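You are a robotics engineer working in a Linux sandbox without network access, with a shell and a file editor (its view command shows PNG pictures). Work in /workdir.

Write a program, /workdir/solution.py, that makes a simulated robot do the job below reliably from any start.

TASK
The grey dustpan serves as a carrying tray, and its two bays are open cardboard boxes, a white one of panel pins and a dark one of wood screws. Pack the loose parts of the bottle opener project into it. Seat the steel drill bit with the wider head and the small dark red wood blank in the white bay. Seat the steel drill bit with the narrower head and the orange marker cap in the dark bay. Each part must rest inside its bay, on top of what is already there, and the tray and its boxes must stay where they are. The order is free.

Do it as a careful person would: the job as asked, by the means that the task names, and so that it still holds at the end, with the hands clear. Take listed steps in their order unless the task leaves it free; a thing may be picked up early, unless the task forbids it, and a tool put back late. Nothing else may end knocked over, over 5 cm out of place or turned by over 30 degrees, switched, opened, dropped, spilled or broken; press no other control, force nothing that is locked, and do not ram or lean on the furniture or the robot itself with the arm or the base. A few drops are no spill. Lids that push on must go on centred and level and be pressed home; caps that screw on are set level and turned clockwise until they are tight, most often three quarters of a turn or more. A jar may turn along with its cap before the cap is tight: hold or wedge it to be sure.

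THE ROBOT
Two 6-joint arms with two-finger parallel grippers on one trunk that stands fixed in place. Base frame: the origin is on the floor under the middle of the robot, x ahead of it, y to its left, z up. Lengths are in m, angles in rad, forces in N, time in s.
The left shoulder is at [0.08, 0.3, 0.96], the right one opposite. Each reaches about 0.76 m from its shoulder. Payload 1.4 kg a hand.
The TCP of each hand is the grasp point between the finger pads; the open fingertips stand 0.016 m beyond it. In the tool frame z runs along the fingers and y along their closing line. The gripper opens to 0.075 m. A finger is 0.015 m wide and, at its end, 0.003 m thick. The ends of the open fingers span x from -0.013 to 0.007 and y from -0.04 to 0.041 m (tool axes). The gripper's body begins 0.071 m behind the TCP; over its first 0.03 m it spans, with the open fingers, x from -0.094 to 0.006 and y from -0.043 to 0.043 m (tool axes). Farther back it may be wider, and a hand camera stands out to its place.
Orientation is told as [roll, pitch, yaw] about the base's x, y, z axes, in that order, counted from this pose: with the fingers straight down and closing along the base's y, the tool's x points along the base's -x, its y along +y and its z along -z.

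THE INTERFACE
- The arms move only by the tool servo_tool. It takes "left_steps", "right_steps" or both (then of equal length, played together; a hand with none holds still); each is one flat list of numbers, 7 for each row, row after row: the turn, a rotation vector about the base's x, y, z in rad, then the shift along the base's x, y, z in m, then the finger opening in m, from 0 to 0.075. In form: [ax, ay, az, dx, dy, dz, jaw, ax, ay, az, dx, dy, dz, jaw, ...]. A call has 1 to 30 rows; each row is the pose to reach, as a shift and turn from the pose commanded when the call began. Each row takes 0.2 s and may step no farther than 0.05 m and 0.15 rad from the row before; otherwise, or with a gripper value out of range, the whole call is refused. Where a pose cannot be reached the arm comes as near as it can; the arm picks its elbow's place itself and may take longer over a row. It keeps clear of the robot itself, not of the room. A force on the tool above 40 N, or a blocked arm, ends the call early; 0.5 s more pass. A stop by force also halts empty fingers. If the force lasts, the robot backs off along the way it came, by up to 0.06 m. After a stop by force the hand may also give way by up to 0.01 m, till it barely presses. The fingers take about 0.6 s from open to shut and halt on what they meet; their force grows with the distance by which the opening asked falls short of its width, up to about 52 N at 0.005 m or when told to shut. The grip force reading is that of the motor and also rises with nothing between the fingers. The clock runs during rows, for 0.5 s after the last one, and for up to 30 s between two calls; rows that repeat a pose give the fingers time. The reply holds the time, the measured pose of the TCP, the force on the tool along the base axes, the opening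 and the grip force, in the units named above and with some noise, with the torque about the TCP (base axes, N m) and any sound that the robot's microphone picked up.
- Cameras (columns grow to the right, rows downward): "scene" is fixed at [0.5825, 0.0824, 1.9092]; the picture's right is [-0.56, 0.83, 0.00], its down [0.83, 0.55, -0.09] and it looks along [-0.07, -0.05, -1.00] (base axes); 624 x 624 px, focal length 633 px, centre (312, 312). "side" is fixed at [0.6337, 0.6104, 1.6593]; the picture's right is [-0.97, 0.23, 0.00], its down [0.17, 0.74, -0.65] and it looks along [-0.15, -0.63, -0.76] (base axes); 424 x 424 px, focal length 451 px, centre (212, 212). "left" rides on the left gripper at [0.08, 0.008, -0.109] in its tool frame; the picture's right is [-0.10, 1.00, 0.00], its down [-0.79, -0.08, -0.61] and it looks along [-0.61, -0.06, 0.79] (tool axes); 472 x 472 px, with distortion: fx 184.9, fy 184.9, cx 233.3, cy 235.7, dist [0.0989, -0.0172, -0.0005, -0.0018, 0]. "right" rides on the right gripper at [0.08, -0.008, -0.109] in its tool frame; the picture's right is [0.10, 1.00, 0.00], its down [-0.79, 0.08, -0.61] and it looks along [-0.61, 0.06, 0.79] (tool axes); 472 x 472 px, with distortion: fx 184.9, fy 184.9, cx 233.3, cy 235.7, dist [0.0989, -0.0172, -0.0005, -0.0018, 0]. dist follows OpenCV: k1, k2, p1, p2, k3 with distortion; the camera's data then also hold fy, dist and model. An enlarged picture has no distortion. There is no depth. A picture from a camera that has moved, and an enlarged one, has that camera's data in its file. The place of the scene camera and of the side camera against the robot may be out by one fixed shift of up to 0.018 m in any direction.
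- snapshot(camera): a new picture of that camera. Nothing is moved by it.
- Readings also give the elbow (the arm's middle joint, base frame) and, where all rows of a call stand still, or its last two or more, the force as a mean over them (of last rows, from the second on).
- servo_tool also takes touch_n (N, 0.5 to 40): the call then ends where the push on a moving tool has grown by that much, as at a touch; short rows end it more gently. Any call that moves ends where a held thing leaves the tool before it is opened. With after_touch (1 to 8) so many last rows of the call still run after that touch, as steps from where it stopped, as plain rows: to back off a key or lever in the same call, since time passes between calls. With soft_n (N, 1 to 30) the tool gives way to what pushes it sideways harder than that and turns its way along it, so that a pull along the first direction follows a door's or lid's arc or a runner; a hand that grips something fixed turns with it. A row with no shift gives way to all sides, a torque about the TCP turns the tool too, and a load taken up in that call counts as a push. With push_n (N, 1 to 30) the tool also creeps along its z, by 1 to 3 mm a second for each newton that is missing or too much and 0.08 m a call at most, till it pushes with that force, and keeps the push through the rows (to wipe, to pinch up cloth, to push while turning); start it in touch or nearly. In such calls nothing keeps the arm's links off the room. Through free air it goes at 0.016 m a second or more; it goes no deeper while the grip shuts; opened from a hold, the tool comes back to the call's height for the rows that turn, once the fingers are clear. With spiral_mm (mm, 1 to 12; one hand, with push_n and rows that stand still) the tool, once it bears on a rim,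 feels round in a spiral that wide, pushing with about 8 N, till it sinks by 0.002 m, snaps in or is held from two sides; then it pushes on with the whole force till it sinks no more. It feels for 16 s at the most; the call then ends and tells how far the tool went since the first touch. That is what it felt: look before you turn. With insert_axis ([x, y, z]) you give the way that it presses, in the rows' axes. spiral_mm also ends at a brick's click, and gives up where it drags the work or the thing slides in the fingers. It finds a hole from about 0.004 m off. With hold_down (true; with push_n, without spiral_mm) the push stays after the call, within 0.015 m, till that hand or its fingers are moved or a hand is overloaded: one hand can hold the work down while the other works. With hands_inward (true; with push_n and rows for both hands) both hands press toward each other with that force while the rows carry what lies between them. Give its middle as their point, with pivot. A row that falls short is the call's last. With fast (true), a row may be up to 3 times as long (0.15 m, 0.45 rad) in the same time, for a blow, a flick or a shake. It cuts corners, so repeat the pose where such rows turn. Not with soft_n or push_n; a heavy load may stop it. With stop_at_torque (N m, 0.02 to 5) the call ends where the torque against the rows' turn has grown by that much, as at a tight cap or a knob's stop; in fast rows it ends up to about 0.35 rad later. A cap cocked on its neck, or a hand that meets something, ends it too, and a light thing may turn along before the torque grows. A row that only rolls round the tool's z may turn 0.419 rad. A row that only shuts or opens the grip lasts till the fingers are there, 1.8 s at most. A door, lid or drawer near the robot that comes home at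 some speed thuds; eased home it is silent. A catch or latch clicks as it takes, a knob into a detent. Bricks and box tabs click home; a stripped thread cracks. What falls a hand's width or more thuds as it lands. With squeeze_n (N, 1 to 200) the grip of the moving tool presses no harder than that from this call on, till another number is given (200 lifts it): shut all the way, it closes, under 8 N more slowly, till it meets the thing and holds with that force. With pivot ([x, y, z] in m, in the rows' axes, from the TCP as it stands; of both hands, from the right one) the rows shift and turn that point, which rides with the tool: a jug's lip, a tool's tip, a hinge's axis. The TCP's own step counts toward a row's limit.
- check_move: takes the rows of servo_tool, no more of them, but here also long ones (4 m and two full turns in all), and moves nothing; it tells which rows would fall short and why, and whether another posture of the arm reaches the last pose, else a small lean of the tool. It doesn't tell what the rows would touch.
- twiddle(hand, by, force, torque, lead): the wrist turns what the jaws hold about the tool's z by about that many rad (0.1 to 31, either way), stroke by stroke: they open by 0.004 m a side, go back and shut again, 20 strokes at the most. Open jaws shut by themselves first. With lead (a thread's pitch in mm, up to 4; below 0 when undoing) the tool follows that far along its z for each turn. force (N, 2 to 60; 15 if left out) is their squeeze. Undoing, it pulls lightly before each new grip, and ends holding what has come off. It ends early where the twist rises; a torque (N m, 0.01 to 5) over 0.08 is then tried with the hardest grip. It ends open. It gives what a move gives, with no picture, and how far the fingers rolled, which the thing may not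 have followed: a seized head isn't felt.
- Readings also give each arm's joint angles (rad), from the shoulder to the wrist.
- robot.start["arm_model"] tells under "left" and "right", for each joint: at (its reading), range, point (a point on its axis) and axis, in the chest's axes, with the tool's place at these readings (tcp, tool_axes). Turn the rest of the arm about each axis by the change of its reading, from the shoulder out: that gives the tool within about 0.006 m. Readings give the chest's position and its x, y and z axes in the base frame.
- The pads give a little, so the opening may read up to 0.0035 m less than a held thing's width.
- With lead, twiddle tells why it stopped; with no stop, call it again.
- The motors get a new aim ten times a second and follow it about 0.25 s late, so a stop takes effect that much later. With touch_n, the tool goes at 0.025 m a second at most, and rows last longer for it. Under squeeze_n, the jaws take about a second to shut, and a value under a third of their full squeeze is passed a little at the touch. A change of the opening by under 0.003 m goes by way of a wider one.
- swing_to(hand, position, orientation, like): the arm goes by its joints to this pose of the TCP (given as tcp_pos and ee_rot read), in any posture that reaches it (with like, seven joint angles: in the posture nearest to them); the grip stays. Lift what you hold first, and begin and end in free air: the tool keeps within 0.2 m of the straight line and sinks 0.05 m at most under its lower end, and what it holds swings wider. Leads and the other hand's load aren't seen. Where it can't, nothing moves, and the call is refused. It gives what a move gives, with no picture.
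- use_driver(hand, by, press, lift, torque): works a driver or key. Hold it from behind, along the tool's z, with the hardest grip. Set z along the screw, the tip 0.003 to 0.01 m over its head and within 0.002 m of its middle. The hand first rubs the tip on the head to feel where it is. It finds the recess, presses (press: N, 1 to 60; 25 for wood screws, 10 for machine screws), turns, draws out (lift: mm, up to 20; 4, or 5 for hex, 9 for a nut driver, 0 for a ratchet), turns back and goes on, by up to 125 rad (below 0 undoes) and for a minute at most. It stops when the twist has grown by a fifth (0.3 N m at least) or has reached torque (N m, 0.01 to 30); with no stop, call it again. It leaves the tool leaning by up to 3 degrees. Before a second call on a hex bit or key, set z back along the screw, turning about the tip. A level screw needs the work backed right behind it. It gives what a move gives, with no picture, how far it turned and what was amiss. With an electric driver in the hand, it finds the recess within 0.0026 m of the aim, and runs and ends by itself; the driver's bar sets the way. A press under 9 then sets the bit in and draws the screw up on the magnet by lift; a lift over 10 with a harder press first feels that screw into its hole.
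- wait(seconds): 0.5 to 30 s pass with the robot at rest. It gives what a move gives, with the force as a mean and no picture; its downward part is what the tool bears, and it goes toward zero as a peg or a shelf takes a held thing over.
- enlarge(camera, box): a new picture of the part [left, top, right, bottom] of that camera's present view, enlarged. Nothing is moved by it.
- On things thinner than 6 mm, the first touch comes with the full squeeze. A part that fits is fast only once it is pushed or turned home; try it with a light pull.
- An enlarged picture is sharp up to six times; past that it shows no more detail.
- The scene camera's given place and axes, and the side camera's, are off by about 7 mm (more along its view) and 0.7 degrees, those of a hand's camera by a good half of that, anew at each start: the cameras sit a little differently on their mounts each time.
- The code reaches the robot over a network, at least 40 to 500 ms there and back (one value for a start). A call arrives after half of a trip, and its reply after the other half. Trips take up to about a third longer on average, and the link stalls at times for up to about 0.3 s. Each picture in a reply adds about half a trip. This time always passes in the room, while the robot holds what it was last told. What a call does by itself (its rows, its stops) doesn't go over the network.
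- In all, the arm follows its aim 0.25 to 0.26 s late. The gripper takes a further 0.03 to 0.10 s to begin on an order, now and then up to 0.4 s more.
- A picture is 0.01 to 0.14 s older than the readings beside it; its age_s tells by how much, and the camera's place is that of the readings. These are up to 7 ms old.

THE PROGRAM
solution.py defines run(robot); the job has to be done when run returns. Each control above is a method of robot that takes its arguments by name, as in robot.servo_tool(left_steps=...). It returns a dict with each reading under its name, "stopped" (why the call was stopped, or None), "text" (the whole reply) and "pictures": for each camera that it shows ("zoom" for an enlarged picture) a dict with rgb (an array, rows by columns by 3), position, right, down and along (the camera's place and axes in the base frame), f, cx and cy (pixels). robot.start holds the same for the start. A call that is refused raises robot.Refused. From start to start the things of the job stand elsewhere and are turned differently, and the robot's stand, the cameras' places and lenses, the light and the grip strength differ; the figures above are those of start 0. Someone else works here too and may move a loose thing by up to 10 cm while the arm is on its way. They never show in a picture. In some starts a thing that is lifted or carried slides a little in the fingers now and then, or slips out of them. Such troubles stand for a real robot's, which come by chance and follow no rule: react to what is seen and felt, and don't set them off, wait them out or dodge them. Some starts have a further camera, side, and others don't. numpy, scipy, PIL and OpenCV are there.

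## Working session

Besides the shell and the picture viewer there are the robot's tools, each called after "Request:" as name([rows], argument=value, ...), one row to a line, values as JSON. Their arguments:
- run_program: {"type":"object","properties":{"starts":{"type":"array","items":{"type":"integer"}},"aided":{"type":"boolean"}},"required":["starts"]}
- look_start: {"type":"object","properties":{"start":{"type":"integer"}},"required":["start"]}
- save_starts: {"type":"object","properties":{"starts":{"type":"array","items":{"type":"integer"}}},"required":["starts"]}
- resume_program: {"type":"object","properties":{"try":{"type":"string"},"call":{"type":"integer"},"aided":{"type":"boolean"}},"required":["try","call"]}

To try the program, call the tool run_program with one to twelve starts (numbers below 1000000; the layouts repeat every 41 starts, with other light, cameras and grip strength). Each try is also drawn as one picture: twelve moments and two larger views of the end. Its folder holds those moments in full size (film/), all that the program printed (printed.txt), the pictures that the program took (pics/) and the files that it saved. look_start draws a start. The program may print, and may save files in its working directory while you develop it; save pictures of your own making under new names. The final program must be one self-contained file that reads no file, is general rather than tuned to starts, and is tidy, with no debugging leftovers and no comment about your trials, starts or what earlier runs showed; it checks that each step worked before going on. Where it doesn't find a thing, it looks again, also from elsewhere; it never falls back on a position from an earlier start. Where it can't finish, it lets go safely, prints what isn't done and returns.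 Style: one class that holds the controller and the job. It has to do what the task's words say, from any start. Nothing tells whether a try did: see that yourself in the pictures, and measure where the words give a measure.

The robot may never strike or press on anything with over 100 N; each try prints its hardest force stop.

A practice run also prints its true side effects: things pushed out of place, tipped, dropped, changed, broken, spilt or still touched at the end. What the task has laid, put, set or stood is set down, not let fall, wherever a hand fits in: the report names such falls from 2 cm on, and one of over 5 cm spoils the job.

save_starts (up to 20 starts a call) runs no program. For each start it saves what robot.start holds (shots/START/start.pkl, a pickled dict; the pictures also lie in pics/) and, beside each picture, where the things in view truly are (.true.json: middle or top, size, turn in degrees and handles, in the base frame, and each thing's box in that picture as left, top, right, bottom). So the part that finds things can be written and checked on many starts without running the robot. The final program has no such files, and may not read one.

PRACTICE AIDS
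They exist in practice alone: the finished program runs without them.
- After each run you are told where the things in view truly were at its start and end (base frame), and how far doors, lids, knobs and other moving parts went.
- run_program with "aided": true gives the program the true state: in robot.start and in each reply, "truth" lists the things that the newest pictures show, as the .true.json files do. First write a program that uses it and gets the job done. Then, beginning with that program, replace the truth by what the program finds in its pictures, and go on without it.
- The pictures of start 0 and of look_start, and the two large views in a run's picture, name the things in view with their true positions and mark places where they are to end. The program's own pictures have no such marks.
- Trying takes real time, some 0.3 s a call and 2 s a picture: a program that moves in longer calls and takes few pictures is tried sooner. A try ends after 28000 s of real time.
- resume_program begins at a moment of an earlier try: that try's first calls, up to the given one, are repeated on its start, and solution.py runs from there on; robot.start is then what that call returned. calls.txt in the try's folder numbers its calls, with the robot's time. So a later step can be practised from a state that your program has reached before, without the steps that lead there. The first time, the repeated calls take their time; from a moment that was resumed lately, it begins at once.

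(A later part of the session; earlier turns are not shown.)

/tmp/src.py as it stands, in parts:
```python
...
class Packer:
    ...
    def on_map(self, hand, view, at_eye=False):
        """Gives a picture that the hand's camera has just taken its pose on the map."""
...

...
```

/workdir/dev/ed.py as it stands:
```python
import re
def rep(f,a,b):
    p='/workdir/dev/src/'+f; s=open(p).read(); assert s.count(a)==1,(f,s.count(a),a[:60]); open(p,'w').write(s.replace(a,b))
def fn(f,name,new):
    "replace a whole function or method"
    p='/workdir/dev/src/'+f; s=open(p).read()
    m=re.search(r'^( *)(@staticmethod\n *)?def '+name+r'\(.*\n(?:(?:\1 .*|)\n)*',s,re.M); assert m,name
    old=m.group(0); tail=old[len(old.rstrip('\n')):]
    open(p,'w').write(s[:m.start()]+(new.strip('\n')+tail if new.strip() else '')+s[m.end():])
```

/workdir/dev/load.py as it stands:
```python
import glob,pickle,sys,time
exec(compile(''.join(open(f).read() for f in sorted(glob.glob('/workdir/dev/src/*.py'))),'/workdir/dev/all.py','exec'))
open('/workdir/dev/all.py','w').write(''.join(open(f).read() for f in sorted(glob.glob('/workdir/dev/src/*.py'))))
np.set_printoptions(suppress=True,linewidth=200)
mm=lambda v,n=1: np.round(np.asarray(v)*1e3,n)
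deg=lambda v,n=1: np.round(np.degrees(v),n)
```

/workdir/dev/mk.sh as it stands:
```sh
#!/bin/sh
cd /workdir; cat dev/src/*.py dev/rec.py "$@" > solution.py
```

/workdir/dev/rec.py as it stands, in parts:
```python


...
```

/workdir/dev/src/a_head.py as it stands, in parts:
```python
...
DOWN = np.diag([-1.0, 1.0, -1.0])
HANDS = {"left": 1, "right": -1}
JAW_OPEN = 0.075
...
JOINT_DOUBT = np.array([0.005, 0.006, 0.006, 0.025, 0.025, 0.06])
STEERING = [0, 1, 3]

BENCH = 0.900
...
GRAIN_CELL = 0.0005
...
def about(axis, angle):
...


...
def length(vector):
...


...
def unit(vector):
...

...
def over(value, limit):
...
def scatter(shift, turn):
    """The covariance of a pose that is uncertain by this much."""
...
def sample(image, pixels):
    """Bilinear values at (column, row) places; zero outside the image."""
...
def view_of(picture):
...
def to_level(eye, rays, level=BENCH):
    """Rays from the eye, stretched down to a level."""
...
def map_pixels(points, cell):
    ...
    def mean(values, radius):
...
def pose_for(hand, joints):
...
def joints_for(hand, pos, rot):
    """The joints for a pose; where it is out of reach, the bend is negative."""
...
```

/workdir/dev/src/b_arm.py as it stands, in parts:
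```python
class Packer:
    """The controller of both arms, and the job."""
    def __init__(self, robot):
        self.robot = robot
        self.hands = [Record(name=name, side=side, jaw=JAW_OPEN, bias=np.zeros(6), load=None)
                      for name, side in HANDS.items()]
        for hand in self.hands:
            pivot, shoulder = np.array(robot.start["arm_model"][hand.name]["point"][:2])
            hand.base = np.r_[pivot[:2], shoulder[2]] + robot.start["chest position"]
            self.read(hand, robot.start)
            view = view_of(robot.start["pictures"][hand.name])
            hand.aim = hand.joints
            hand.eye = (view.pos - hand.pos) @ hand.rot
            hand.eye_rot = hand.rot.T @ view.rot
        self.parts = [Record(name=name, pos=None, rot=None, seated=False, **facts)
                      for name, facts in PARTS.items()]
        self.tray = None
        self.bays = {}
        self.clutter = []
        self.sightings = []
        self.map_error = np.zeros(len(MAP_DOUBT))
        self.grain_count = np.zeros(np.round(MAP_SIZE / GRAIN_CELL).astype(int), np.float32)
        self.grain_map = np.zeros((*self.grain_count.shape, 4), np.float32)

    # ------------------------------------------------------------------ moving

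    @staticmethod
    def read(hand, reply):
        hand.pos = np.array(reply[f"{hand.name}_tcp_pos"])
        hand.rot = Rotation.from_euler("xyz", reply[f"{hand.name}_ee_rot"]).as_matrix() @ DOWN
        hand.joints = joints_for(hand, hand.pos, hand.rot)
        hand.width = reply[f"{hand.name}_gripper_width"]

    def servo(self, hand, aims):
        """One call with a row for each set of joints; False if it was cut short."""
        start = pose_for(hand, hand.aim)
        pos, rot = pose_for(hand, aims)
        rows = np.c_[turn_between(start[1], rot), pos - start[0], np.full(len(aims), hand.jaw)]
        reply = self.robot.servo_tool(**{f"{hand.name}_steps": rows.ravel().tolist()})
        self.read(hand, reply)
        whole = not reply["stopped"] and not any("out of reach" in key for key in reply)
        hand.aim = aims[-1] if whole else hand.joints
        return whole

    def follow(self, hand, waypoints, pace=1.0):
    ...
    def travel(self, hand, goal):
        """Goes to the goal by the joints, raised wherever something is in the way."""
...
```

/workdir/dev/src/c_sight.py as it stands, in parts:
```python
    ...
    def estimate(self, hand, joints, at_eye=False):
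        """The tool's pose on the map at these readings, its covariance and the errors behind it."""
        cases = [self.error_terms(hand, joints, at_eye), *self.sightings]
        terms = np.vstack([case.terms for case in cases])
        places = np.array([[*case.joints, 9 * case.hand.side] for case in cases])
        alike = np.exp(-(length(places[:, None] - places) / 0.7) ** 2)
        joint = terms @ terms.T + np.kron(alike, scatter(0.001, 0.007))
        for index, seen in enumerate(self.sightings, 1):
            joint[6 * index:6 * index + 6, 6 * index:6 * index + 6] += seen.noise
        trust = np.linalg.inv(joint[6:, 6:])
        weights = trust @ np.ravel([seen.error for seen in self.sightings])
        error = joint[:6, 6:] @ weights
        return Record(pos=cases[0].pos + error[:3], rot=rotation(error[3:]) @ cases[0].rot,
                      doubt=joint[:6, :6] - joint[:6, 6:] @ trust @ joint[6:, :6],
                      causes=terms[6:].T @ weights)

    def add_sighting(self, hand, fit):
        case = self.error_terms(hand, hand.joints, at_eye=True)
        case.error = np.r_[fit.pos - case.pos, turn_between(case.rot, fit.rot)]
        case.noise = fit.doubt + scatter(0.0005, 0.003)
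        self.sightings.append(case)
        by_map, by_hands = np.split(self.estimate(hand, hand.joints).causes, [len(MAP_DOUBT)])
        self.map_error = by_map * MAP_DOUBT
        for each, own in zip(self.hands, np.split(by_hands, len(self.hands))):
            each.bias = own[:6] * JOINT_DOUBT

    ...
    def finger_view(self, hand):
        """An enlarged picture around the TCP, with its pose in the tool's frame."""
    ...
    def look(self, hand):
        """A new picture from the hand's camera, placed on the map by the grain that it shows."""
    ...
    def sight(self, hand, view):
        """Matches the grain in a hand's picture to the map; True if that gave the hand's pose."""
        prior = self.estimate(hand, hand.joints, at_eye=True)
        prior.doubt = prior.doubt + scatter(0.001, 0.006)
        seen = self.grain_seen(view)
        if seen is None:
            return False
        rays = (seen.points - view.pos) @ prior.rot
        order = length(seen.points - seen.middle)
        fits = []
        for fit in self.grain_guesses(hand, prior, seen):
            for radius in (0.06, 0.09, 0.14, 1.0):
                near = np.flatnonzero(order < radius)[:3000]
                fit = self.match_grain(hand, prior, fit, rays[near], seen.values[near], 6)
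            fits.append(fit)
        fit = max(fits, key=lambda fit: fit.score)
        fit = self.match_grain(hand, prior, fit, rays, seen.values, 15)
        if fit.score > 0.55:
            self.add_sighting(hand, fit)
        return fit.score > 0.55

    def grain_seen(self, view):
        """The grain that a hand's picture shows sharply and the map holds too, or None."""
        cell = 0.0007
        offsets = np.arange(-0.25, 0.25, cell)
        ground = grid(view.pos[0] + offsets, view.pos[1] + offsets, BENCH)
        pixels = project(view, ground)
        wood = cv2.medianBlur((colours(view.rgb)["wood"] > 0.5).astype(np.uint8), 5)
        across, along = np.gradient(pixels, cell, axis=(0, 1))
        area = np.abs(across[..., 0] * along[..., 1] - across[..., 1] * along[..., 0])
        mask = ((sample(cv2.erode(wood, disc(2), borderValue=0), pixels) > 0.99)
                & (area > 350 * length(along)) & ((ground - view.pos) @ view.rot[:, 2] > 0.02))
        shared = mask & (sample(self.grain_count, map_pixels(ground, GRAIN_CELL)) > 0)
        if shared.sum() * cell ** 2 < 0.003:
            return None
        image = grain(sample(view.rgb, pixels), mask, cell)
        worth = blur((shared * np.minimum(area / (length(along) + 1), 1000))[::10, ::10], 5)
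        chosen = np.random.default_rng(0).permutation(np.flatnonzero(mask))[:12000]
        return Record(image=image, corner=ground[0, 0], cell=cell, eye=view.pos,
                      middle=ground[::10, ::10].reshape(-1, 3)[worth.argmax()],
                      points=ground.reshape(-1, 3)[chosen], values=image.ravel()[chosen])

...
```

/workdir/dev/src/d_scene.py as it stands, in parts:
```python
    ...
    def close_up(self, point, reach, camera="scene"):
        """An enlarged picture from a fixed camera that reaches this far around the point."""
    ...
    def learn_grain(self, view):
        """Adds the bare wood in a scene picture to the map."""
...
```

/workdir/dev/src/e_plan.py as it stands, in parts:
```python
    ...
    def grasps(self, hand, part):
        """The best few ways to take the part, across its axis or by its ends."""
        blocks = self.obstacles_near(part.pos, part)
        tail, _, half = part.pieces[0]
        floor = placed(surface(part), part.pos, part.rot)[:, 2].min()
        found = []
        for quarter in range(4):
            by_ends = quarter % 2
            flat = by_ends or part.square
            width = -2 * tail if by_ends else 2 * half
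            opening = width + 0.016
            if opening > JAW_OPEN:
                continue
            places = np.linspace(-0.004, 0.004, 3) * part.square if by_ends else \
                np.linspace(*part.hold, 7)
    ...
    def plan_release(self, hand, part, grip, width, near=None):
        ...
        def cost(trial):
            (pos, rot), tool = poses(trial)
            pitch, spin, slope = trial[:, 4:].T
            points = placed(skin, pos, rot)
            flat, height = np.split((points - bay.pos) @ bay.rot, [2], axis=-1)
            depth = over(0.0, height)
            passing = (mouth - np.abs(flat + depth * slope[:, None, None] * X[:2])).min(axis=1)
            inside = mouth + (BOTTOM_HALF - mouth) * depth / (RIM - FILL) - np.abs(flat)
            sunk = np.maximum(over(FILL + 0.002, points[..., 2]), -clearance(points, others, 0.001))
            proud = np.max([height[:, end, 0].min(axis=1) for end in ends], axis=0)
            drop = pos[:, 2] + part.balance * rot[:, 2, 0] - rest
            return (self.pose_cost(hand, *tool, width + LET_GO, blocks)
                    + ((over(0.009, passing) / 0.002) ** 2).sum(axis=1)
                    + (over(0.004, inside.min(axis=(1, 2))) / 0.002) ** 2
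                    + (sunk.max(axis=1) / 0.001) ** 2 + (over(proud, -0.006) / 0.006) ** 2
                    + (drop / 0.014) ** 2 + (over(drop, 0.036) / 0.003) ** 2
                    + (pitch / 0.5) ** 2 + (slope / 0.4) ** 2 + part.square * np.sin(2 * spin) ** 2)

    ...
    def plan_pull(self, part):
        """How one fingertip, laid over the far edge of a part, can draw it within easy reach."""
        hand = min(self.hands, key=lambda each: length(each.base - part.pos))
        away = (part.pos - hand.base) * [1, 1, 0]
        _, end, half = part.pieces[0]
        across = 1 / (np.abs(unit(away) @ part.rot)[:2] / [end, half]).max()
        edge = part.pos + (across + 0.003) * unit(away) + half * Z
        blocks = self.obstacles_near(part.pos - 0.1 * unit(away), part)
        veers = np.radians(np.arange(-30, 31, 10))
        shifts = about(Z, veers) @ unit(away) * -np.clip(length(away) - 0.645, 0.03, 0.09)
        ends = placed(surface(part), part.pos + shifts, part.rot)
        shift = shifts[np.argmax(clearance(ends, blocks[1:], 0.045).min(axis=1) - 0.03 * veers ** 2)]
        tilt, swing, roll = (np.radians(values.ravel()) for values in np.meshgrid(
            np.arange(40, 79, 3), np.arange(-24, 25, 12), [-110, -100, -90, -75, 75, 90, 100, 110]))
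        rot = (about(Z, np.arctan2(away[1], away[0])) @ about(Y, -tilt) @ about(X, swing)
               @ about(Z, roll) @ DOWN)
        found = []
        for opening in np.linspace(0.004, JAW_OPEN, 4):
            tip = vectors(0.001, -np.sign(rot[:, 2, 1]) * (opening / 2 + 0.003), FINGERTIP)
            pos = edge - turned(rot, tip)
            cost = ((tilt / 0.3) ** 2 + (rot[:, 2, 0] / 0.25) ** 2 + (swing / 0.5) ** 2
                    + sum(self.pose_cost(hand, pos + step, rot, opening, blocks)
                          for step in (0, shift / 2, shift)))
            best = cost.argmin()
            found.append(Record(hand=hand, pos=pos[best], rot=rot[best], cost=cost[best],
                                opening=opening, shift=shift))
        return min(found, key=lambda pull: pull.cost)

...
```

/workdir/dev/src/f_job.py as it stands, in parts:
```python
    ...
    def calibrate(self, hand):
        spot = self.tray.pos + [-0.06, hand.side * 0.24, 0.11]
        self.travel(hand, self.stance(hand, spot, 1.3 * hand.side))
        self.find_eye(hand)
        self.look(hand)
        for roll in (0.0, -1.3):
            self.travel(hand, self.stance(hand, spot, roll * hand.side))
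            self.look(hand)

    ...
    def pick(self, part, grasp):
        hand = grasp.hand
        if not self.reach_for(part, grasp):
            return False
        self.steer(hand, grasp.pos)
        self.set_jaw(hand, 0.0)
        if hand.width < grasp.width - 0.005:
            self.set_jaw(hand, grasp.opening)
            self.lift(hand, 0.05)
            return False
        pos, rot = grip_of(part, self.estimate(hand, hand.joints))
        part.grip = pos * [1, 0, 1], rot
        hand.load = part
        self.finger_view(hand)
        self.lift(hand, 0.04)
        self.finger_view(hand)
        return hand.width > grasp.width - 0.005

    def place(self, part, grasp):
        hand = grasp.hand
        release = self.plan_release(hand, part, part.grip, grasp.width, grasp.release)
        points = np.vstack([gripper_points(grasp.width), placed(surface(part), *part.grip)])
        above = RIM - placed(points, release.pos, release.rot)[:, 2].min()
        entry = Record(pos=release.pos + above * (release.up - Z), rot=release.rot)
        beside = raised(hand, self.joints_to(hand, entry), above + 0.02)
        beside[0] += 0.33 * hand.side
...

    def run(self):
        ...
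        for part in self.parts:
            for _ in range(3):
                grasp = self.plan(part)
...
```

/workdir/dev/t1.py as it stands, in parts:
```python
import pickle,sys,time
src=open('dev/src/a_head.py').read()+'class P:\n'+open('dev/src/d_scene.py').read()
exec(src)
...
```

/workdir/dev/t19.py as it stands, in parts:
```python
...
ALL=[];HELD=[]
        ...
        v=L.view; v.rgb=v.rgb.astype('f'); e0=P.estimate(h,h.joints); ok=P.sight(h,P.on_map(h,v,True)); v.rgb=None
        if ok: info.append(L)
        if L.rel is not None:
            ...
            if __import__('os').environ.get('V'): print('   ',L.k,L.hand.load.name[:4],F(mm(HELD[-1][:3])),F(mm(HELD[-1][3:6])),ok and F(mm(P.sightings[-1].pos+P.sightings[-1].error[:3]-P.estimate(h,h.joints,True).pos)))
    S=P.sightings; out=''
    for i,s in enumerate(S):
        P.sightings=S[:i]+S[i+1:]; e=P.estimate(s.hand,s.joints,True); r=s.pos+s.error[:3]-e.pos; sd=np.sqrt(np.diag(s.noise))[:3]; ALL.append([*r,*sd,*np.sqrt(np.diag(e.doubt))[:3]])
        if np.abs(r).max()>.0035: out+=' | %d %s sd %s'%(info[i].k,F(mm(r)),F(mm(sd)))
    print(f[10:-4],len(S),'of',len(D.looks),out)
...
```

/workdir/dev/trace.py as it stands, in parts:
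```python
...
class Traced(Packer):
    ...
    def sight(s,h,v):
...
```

```bash
cd /workdir/dev && cat > t20.py <<'EOF'
# radial lens residual by ring, from the grain matches
from load import *
F=lambda v:'['+' '.join('%.2f'%x for x in np.ravel(v))+']'
class Q(Packer):
    def match_grain(s,h,prior,start,rays,values,rounds):
        r=Packer.match_grain(s,h,prior,start,rays,values,rounds); s.last=(r,rays,values,prior); return r
knots=np.array([0,.3,.6,.9,1.1,1.3,1.6])
for f in sorted(glob.glob('sight_*.pkl')):
    if not any(f.endswith(a+'.pkl') for a in sys.argv[1:]): continue
    D=pickle.load(open(f,'rb')); P=Q(Record(start=D.start)); P.tray,P.bays,P.clutter=D.tray,D.bays,D.clutter
    for pic in D.scene: P.learn_grain(view_of(pic))
    N={n:[np.zeros((6,6)),np.zeros(6)] for n in HANDS}
    for L in D.looks:
        h=P.hands[L.hand.name=='right']; h.joints,h.eye,h.width=L.hand.joints,L.hand.eye,L.hand.width
        v=L.view; v.rgb=v.rgb.astype('f'); ok=P.sight(h,P.on_map(h,v,True)); v.rgb=None
        fit,rays,values,prior=P.last; eye=fit.pos+fit.rot@h.eye
        def val(rays): return sample(P.grain_map,map_pixels(eye+to_level(eye,rays@fit.rot.T),GRAIN_CELL))
        found=val(rays); k=found[:,3]>.99; rays,own,found=rays[k],values[k],found[k]; reach=to_level(eye,rays@fit.rot.T)
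        slope=np.c_[found[:,1:3],-(found[:,1:3]*reach[:,:2]).sum(1)/reach[:,2]]; E=np.c_[slope,np.cross(eye+reach-fit.pos,slope)]
        c=rays@h.eye_rot; c/=c[:,2:]; r=length(c[:,:2]); c2=c.copy(); c2[:,:2]*=(1+.01/185/r)[:,None]
        d=((to_level(eye,c2@h.eye_rot.T@fit.rot.T)-reach)[:,:2]*found[:,1:3]).sum(1)*100
        B=np.array([np.interp(r,knots,np.eye(7)[i]) for i in range(1,7)]).T*d[:,None]
        res=unit(own)*length(found[:,0])/fit.score-found[:,0]
        M=np.linalg.inv(E.T@E+30*np.linalg.inv(4*prior.doubt)); Bp=B-E@M@(E.T@B)
        N[h.name][0]+=B.T@Bp; N[h.name][1]+=Bp.T@res
    for n,(A,b) in N.items(): print(f[10:-4],n,F(np.linalg.solve(A,b)),'sd',F(np.sqrt(np.diag(np.linalg.inv(A/30)))))
EOF
(python t20.py start10 start15 > /tmp/a & python t20.py start5 start9 >/tmp/b; wait; cat /tmp/a /tmp/b)
```

```text
start10 left [-0.21 -0.41 -0.68 -0.88 -1.05 -1.17] sd [0.16 0.31 0.48 0.61 0.79 1.42]
start10 right [-0.18 -0.39 -0.55 -0.67 -0.60 -0.57] sd [0.18 0.35 0.57 0.75 1.01 2.54]
start15 left [-0.17 -0.37 -0.50 -0.59 -0.66 -0.67] sd [0.14 0.27 0.45 0.61 0.79 1.46]
start15 right [-0.05 -0.13 -0.11 -0.36 -0.43 1.46] sd [0.18 0.34 0.54 0.70 0.97 2.39]
start5 left [-0.14 -0.25 -0.41 -0.44 -0.27 -0.59] sd [0.14 0.28 0.47 0.64 0.91 2.53]
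start5 right [-0.13 -0.27 -0.33 -0.47 -0.36 -0.45] sd [0.15 0.30 0.49 0.65 0.98 3.00]
start9 left [-0.11 -0.20 -0.31 -0.40 -0.24 -0.58] sd [0.14 0.29 0.51 0.69 0.90 2.09]
start9 right [-0.00 -0.02 -0.04 -0.09 0.02 -0.22] sd [0.17 0.34 0.57 0.75 1.06 3.33]
```

```bash
cd /workdir/dev && cat > t21.py <<'EOF'
from load import *
NM=['35 mm Forstner bit','red hardwood blank','20 mm Forstner bit','orange marker cap']
SEG=[]
for f in sorted(glob.glob('../runs/01[45]_*/rec.pkl')):
    D=pickle.load(open(f,'rb')); P=Packer(Record(start=D['start'])); seg=None
    for k,(n,kw,r) in enumerate(D['calls'],1):
        if n!='servo_tool': continue
        h=P.hands['right_steps' in kw]; jaw=kw[h.name+'_steps'][-1]; q0=h.joints; P.read(h,r)
        T=[t for t in r.get('truth') or [] if t['name'] in NM and length(np.array(t['centre'])-h.pos)<.06]
        if jaw==0 and T and h.width>.005:
            if seg is None: seg=[]; SEG.append((f[8:-8],h,seg)); name=min(T,key=lambda t:length(np.array(t['centre'])-h.pos))['name']
            T=[t for t in T if t['name']==name]
            if T: seg.append((k,h.joints,h.joints-q0,h.pos,h.rot,np.array(T[0]['centre']),np.array(r[h.name+'_force']),name))
        elif jaw>0: seg=None
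pickle.dump(SEG,open('seg.pkl','wb'))
for tag,h,seg in SEG[16:26]:
    print(tag,h.name,seg[0][7][:6],end=': ')
    for k,q,dq,p,R,t,Fo,_ in seg: s=about(Z,q[0])[:,1]; print('%.0f>%.1f'%(dq[0]*600,mm((t-p)@s)),end=' ')
    print()
EOF
python t21.py
```

```text
015_start10 left 35 mm : -1>3.8 0>3.1 146>-17.8 -194>-8.8 -2>-9.0 -0>-8.8 -0>-8.7 0>-8.8 -9>-8.7 -0>-9.0 5>-11.8 6>-11.4 4>-11.4 3>-11.9 1>-11.3 2>-11.8 
015_start10 left red ha: 0>2.3 -1>2.5 49>-4.6 -192>4.3 -4>4.9 1>4.3 -1>4.7 -0>4.6 -0>4.8 1>3.9 1>3.5 -1>5.2 1>3.8 
015_start10 right 20 mm : -0>-7.0 0>-7.3 -64>9.1 191>7.8 0>7.2 1>6.8 -4>10.2 0>9.3 3>7.3 2>7.3 6>6.6 1>6.4 
015_start10 right orange: 1>-2.9 -2>-2.0 -128>4.7 -18>3.6 191>2.1 4>2.1 0>1.9 0>2.0 -0>2.9 -1>3.4 -1>3.9 -1>4.5 0>4.0 
015_start15 left 35 mm : 0>-4.3 0>-4.5 -6>-7.0 -198>-9.3 -1>-9.3 -3>-8.1 -1>-8.4 -4>-8.5 -3>-8.3 0>-8.8 
015_start15 right 20 mm : -1>-4.0 1>-4.5 -76>8.9 191>10.2 1>10.0 0>10.5 -0>10.5 -2>12.8 2>10.3 3>10.5 5>9.8 3>10.1 1>10.2 
015_start15 right orange: -1>1.2 0>1.2 -50>2.1 192>3.2 2>3.5 0>3.1 -3>5.4 -1>6.2 0>6.6 1>5.1 -1>6.2 1>5.7 
015_start19 left 35 mm : 0>-6.7 0>-6.2 -18>-9.9 -199>-10.4 0>-11.0 1>-12.5 -1>-11.0 -0>-11.2 -1>-10.8 -4>-10.2 
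015_start19 right 20 mm : 1>-5.6 -1>-4.8 -74>9.5 194>10.3 0>10.3 -1>10.0 1>9.4 0>10.4 3>9.3 5>9.3 2>9.9 0>8.9 
015_start19 right orange: -0>-0.3 0>-0.1 10>-1.7 199>1.2 0>0.8 -0>0.4 1>0.1 -0>0.3 0>0.8 
```

```bash
cd /workdir/dev && cat > t22.py <<'EOF'
from load import *
from scipy.optimize import least_squares
SEG=pickle.load(open('seg.pkl','rb'))
# small moves after the last long one, in free air: regress the change of the part's place on the play's change
rows=[]
for tag,h,seg in SEG:
    big=max(i for i,s in enumerate(seg) if np.abs(s[2]).max()>.15) if any(np.abs(s[2]).max()>.15 for s in seg) else None
    if big is None: continue
    rows.append((tag,h,seg[big:]))
def resid(b,rows):
    out=[]
    for tag,h,seg in rows:
        play=np.zeros(6); G=[]
        for k,q,dq,p,R,t,Fo,_ in seg:
            play=np.clip(play-dq,-b,b); pp,RR=pose_for(h,q+play); G.append(t-pp-RR@(seg[0][4].T@(seg[0][5]-seg[0][3])))
        G=np.array(G); out.append((G-np.median(G,0))@about(Z,q[0]))
    return np.vstack(out)
sc=lambda r: mm(np.abs(r).mean(0),2)
print('none',sc(resid(np.zeros(6),rows)))
for j in range(6):
    print(j,[ (v,list(sc(resid(np.eye(6)[j]*v+np.eye(6)[0]*.0025*(j>0),rows)))) for v in (.0015,.0025,.0035,.008)])
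for tag in sorted({r[0] for r in rows}):
    print(tag,[min(np.arange(0,.007,.0005),key=lambda v:sc(resid(np.eye(6)[0]*v,[r for r in rows if r[0]==tag and r[1].name==n]))[1]) for n in HANDS if any(r[0]==tag and r[1].name==n for r in rows)],end=' ')
EOF
python t22.py | sed 's/np.float64//g'
```

```text
none [0.3  0.61 0.4 ]
0 [(0.0015, [(0.28), (0.38), (0.4)]), (0.0025, [(0.28), (0.33), (0.4)]), (0.0035, [(0.28), (0.36), (0.4)]), (0.008, [(0.29), (0.48), (0.4)])]
1 [(0.0015, [(0.28), (0.33), (0.49)]), (0.0025, [(0.28), (0.33), (0.6)]), (0.0035, [(0.28), (0.33), (0.73)]), (0.008, [(0.29), (0.33), (1.4)])]
2 [(0.0015, [(0.3), (0.33), (0.58)]), (0.0025, [(0.36), (0.33), (0.83)]), (0.0035, [(0.46), (0.34), (1.07)]), (0.008, [(0.78), (0.35), (1.92)])]
3 [(0.0015, [(0.35), (0.33), (0.43)]), (0.0025, [(0.46), (0.34), (0.48)]), (0.0035, [(0.57), (0.34), (0.54)]), (0.008, [(0.94), (0.35), (0.78)])]
4 [(0.0015, [(0.27), (0.33), (0.41)]), (0.0025, [(0.28), (0.34), (0.4)]), (0.0035, [(0.28), (0.35), (0.4)]), (0.008, [(0.28), (0.36), (0.4)])]
5 [(0.0015, [(0.28), (0.33), (0.4)]), (0.0025, [(0.28), (0.33), (0.4)]), (0.0035, [(0.28), (0.33), (0.4)]), (0.008, [(0.29), (0.33), (0.4)])]
014_start0 [(0.0005), (0.0015)] 014_start1 [(0.0), (0.0015)] 014_start3 [(0.003), (0.0025)] 014_start7 [(0.0015), (0.003)] 015_start10 [(0.0025), (0.002)] 015_start15 [(0.006500000000000001), (0.0025)] 015_start19 [(0.001), (0.0)] 015_start5 [(0.003), (0.002)] 015_start6 [(0.0), (0.002)] 015_start9 [(0.0045000000000000005), (0.0)] 
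```

```bash
cd /workdir/dev && python - <<'EOF'
from ed import *
rep('a_head.py','STEERING = [0, 1, 3]\n','HEADING_PLAY = 0.0022\nSTEERING = [0, 1, 3]\n')
fn('b_arm.py','read','''
    @staticmethod
    def read(hand, reply):
        """Takes in the readings; the heading trails its motor by the play in its gears."""
        hand.pos = np.array(reply[f"{hand.name}_tcp_pos"])
        hand.rot = Rotation.from_euler("xyz", reply[f"{hand.name}_ee_rot"]).as_matrix() @ DOWN
        hand.joints = joints_for(hand, hand.pos, hand.rot)
        hand.joints[0] += np.clip(hand.heading - hand.joints[0], -HEADING_PLAY, HEADING_PLAY)
        hand.heading = hand.joints[0]
        hand.width = reply[f"{hand.name}_gripper_width"]
''')
rep('b_arm.py','''[Record(name=name, side=side, jaw=JAW_OPEN, bias=np.zeros(6), load=None)
                      for name, side in HANDS.items()]''','''[Record(name=name, side=side, jaw=JAW_OPEN, heading=0.0, bias=np.zeros(6),
                             load=None) for name, side in HANDS.items()]''')
rep('c_sight.py','return Record(image=image, corner','return Record(area=shared.sum() * cell ** 2, image=image, corner')
from load import *
for f in sorted(glob.glob('sight_*.pkl')):
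    S=pickle.load(open(f,'rb')); D=pickle.load(open(f'../runs/{f[6:-4]}/rec.pkl','rb')); P=Packer(Record(start=D['start'])); L={l.k:l for l in S.looks}
    for k,(n,kw,r) in enumerate(D['calls'],1):
        if n=='servo_tool': P.read(P.hands['right_steps' in kw],r)
        if k in L: L[k].hand.joints=P.hands[L[k].hand.name=='right'].joints
    pickle.dump(S,open(f,'wb'))
s=open('t19.py').read()
s=s.replace("ALL=[];","class Packer(Packer):\n    def grain_seen(s,v): s.seen=super().grain_seen(v); return s.seen\nKEEP=[];ALL=[];").replace("if ok: info.append(L)","if ok: info.append(L); P.sightings[-1].area=P.seen.area; P.sightings[-1].look=L").replace("    S=P.sightings; out=''","    S=P.sightings; out=''; pickle.dump(S,open(f.replace('sight_','cases_'),'wb'))").replace("' | %d %s sd %s'%(info[i].k,","' | %d a%.4f %s sd %s'%(info[i].k,s.area,")
open('t19.py','w').write(s)
EOF
(python t19.py start10 start15 start0 start1 start3 > /tmp/a & python t19.py start5 start9 start19 start6 start7 >/tmp/b; wait; cat /tmp/a /tmp/b) 2>/dev/null
```

```text
start0 14 of 14 
start1 14 of 14 
start3 14 of 14 
start10 21 of 22  | 62 a0.0140 [0.3 9.0 0.8] sd [0.5 1.2 0.7]
start15 23 of 23  | 67 a0.0178 [1.0 5.5 -1.5] sd [0.6 1.0 0.9] | 183 a0.0078 [2.7 9.0 -4.4] sd [1.2 1.2 1.0]
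rms [0.7 1.8 0.8 0.6 0.8 0.7 0.9 0.9 0.8]
0 0.7 11 [0.3 0.3 0.3 0.5 0.7 0.6 0.5 0.6 0.5]
0.7 1 72 [0.6 1.3 0.6 0.6 0.8 0.7 0.9 1.  0.9]
1 1.5 2 [1.9 9.  3.1 0.9 1.2 0.9 0.7 0.8 0.8]
1.5 9 1 [0.1 0.3 0.3 1.1 1.8 1.6 0.7 0.8 0.7]
held 14 13.0 mean [-1.4 -1.7  1.  -1.5  0.1  0.2] sd [2.  3.4 1.  1.8 3.7 1.2] max [5.2 7.3 2.8 4.5 7.4 2.6]
start7 14 of 14 
start19 21 of 21 
start5 22 of 22  | 98 a0.0149 [0.3 5.9 3.4] sd [0.6 1.1 0.8] | 137 a0.0304 [-1.4 3.5 -0.9] sd [0.6 0.8 0.7]
start6 22 of 22 
start9 22 of 22 
rms [0.6 1.2 0.8 0.6 0.8 0.7 0.8 0.9 0.8]
0 0.7 20 [0.5 0.9 0.6 0.5 0.7 0.6 0.7 0.7 0.7]
0.7 1 76 [0.6 1.1 0.8 0.6 0.8 0.7 0.8 0.9 0.8]
1 1.5 4 [1.7 3.1 1.8 0.9 1.1 0.8 0.9 0.9 0.8]
1.5 9 1 [0.8 1.  0.3 1.4 1.9 1.4 0.9 0.9 0.9]
held 28 28.0 mean [-0.9 -0.6  0.2 -1.   0.3 -0.3] sd [2.6 2.3 2.7 2.1 2.3 2.6] max [5.9 4.4 6.9 5.7 4.5 6.9]
```

```bash
cd /workdir/dev && cat > t23.py <<'EOF'
from load import *
from scipy.optimize import minimize
C=[pickle.load(open(f,'rb')) for f in sorted(glob.glob('cases_*.pkl'))]
print(np.round(np.percentile([s.area for S in C for s in S],[0,2,5,10,25,50,75,100]),4))
def K(S,p):
    a,b,ell,c,d,k,a0,ky=np.exp(p)
    T=np.vstack([s.terms for s in S]); pl=np.array([[*s.joints,9*s.hand.side] for s in S]); J=T@T.T+np.kron(np.exp(-(length(pl[:,None]-pl)/ell)**2),scatter(a,b))
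    for i,s in enumerate(S): J[6*i:6*i+6,6*i:6*i+6]+=(s.noise-scatter(.0005,.003))*(k+(a0/s.area)**2)+scatter(c,d)
    return J
def nll(p):
    t=0
    for S in C: J=K(S,p); e=np.ravel([s.error for s in S]); t+=.5*e@np.linalg.solve(J,e)+.5*np.linalg.slogdet(J)[1]
    return t
p0=np.log([.001,.007,.7,.0005,.003,1,1e-3,1]); print(nll(p0)); p0[6]=np.log(.03); r=minimize(nll,p0,method='L-BFGS-B'); print(r.fun,np.exp(r.x))
A=[]
for S in C:
    Ji=np.linalg.inv(K(S,r.x)); w=Ji@np.ravel([s.error for s in S])
    for i,s in enumerate(S): B=np.linalg.inv(Ji[6*i:6*i+6,6*i:6*i+6]); A.append([s.area,*(B@w[6*i:6*i+6])[:3],*np.sqrt(np.diag(B))[:3]])
A=np.array(A)
for lo,hi in((0,.015),(.015,.025),(.025,.04),(.04,.06),(.06,1)): m=(A[:,0]>lo)&(A[:,0]<=hi); print(lo,hi,m.sum(),mm(np.sqrt((A[m,1:]**2).mean(0))))
EOF
python t23.py
```

```text
[0.0078 0.0139 0.0192 0.0256 0.0334 0.045  0.057  0.0719]
-5947.656351325442
-6297.903523140451 [0.00073358 0.00208047 0.32511699 0.00022618 0.00049938 0.00001736 0.0233096  1.        ]
0 0.015 6 [1.3 5.7 2.5 2.4 3.2 2.3]
0.015 0.025 13 [1.  2.5 1.2 1.  1.2 1.1]
0.025 0.04 59 [0.4 0.8 0.4 0.5 0.7 0.6]
0.04 0.06 77 [0.5 0.9 0.6 0.8 0.9 0.8]
0.06 1 32 [0.6 1.  0.6 0.8 0.9 0.8]
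```

```bash
cd /workdir/dev && python - <<'EOF'
from ed import *
rep('c_sight.py','/ 0.7) ** 2)','/ 0.4) ** 2)')
rep('c_sight.py','np.kron(alike, scatter(0.001, 0.007))','np.kron(alike, scatter(0.0009, 0.003))')
rep('c_sight.py','def add_sighting(self, hand, fit):\n','def add_sighting(self, hand, fit, area):\n        """Learns from a pose found by the grain; a small area of grain counts for little."""\n')
rep('c_sight.py','fit.doubt + scatter(0.0005, 0.003)','fit.doubt * (0.03 / area) ** 3 + scatter(0.0003, 0.001)')
rep('c_sight.py','self.add_sighting(hand, fit)','self.add_sighting(hand, fit, seen.area)')
rep('c_sight.py','prior.doubt + scatter(0.001, 0.006)','prior.doubt + scatter(0.0015, 0.007)')
rep('e_plan.py','''                    + (pitch / 0.5) ** 2 + (slope''','''                    + (len(part.pieces) > 1) * (over(pitch, -0.2) / 0.15) ** 2
                    + (pitch / 0.5) ** 2 + (slope''')
rep('e_plan.py','np.clip(length(away) - 0.645, 0.03, 0.09)','np.clip(length(away) - 0.62, 0.04, 0.11)')
rep('f_job.py','''        self.look(hand)
        self.finger_view(hand)
        self.travel(''','''        self.look(hand)
        self.finger_view(hand)
        self.extra(hand)
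        self.travel(''')
rep('f_job.py','''        self.finger_view(hand)
        if hand.width <''','''        self.finger_view(hand)
        self.extra(hand)
        if hand.width <''')
rep('f_job.py','''    def place(''','''    def extra(self, hand):
        for camera in {"scene", "side"} & set(self.robot.start["pictures"]):
            self.close_up(self.estimate(hand, hand.joints).pos, 0.09, camera)

    def place(''')
rep('f_job.py','range(3)','range(4)')
rep('f_job.py','''{"scene", "side"} & set(self.robot.start["pictures"])''','''sorted({"scene", "side"} & set(self.robot.start["pictures"]))''')
EOF
cat t6.py; python t6.py 0 2 4 8 10 12 15 2>&1 | tail -40
```

```text
exec(open('dev/load.py').read())
sys.path.insert(0,'dev'); from lay import truth
I=lambda v:'['+' '.join('%d'%round(x) for x in np.ravel(v))+']'
def desc(p,h,part,g):
    r=g.release; bay=p.bays[part.bay]; gp,gr=grip_of(part,g); pos=r.pos+r.rot@gp; rot=r.rot@gr
    pts=placed(surface(part),pos,rot); pts=pts+over(RIM,pts[:,2:])*r.up; m=(bay.half-CARD-np.abs(((pts-bay.pos)@bay.rot)[:,:2])).min(0)
    room=clearance(placed(gripper_points(g.width+LET_GO),r.pos,r.rot),p.obstacles(part)).min()
    rest=placed(part.balance*X[None],*resting_pose(part,0,0,0,FILL))[0,2]
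    J=lambda t:I(joints_for(h,t.pos,t.rot)[[2,3,5]]*100)
    return f"{part.name[:4]} {h.name[0]}{g.by_ends} gc {g.cost-r.cost:.0f} t{deg(np.arccos(-g.rot[2,2])):.0f} grip {I(mm(gp)[::2])} {J(g)} | rc {r.cost:.0f} {I(mm(r.place[:3]))} {I(deg(r.place[3:6]))} s{r.place[6]:.2f} {J(r)} marg {I(mm(m))} room {mm(room):.0f} drop {mm(pos[2]+part.balance*rot[2,0]-rest):.0f}",pos,rot
def setup(s):
    T=truth(s); p=Packer(Record(start=pickle.load(open(f'shots/{s}/start.pkl','rb')))); w=np.array(T['box of panel pins']['centre'])*[1,1,0]
    p.tray=Record(pos=w+[.025,-.051,BENCH],rot=np.eye(3))
    p.bays=dict(white=Record(pos=w+[0,0,RIM],rot=about(Z,np.pi/2),half=np.array([.0497,.032])),dark=Record(pos=w+[0,-.113,RIM],rot=about(Z,np.pi/2),half=np.array([.0462,.029])))
    p.clutter=[block(Record(pos=w+[.012,.4,BENCH],rot=np.eye(3)),[-.045,-.045,0],[.045,.045,.042])]
    for part,n,y in zip(p.parts,['35 mm Forstner bit','red hardwood blank','20 mm Forstner bit','orange marker cap'],(149,T['red hardwood blank']['yaw'],166,90)):
        part.pos,part.rot=resting_pose(part,*T[n]['centre'][:2],np.radians(y))
    return p,w
if __name__=='__main__':
  for s in map(int,sys.argv[1:]):
    p,w=setup(s); print('start',s,w[:2])
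    for part in p.parts:
        t=time.time(); g=p.plan(part); c=g.cost-g.release.cost; g.release=p.plan_release(g.hand,part,grip_of(part,g),g.width,g.release); g.cost=c+g.release.cost
        d,pos,rot=desc(p,g.hand,part,g); print('  ',d,'%.0fs'%(time.time()-t))
        part.pos,part.rot=resting_pose(part,*pos[:2],np.arctan2(rot[1,0],rot[0,0]),FILL)
Traceback (most recent call last):
  File "/workdir/dev/t6.py", line 1, in <module>
    exec(open('dev/load.py').read())
         ~~~~^^^^^^^^^^^^^^^
FileNotFoundError: [Errno 2] No such file or directory: 'dev/load.py'
```

```bash
cd /workdir; python dev/t6.py 0 2 4 8 10 12 2>&1 | grep -v -E 'wood|mark'
```

```text
start 0 [0.67 0.05]
   wide l0 gc 1 t32 grip [-9 15] [55 89 -44] | rc 9 [-5 -6 -4] [16 -23 -41] s0.32 [47 65 -135] marg [7 9] room 4 drop 34 1s
   narr r0 gc 4 t41 grip [-11 23] [42 79 -44] | rc 9 [4 -7 -11] [170 -28 53] s-0.33 [46 74 150] marg [7 9] room 3 drop 31 0s
start 2 [0.57 0.05]
   wide l0 gc 1 t30 grip [-9 12] [123 67 -35] | rc 4 [-7 -7 -18] [16 -29 -31] s0.21 [49 103 -109] marg [8 9] room 4 drop 22 1s
   narr r0 gc 1 t24 grip [-7 14] [59 106 -47] | rc 4 [-7 -2 -20] [18 -29 -21] s0.29 [52 118 -181] marg [8 9] room 5 drop 22 1s
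start 4 [0.62 0.  ]
   wide l0 gc 1 t30 grip [-9 12] [82 81 -27] | rc 8 [-5 -6 -6] [15 -25 -48] s0.30 [50 72 -125] marg [7 9] room 4 drop 34 1s
   narr r0 gc 1 t32 grip [-6 16] [57 90 -35] | rc 5 [-6 -4 -18] [16 -29 -30] s0.29 [48 109 -186] marg [8 8] room 4 drop 25 1s
start 8 [0.52 0.1 ]
   wide l0 gc 1 t30 grip [-9 12] [151 61 -45] | rc 4 [-7 -6 -20] [17 -29 -13] s0.21 [59 123 -94] marg [8 9] room 9 drop 20 1s
   narr r0 gc 1 t36 grip [-6 16] [121 63 -58] | rc 4 [7 -4 -19] [165 -30 27] s-0.29 [54 110 95] marg [8 9] room 4 drop 23 1s
start 10 [0.57 0.05]
   wide l0 gc 1 t30 grip [-9 12] [123 67 -35] | rc 4 [-7 -7 -18] [16 -29 -31] s0.22 [50 102 -109] marg [8 9] room 4 drop 22 1s
   narr r0 gc 1 t24 grip [-7 14] [59 106 -47] | rc 4 [-7 -2 -20] [18 -29 -21] s0.29 [52 119 -181] marg [8 9] room 5 drop 22 1s
start 12 [ 0.62 -0.05]
   wide l0 gc 1 t30 grip [-9 12] [70 85 -19] | rc 12 [-4 -4 -2] [12 -21 -52] s0.33 [48 61 -127] marg [6 9] room 4 drop 36 1s
   narr r0 gc 1 t32 grip [-6 16] [65 84 -27] | rc 5 [-6 -4 -19] [15 -30 -28] s0.29 [50 112 -176] marg [8 9] room 4 drop 23 1s
```

```bash
cd /workdir; dev/mk.sh dev/trace.py; N=200 python dev/fake.py 1 2>&1 | tail -5; df -h /workdir | tail -1; du -sh runs
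```

```text
#162   steer 4 [-0.0 -0.1 -1.9] lead [0] [-99 -143 906]t90
#164   jaw 19.6 19.6 moved [0.0 0.0 0.0]
#167 placed [-99 -143 906]t90
cpu 39

/dev/vda        252G  3.7G   78G   5% /
1.5G	runs
```

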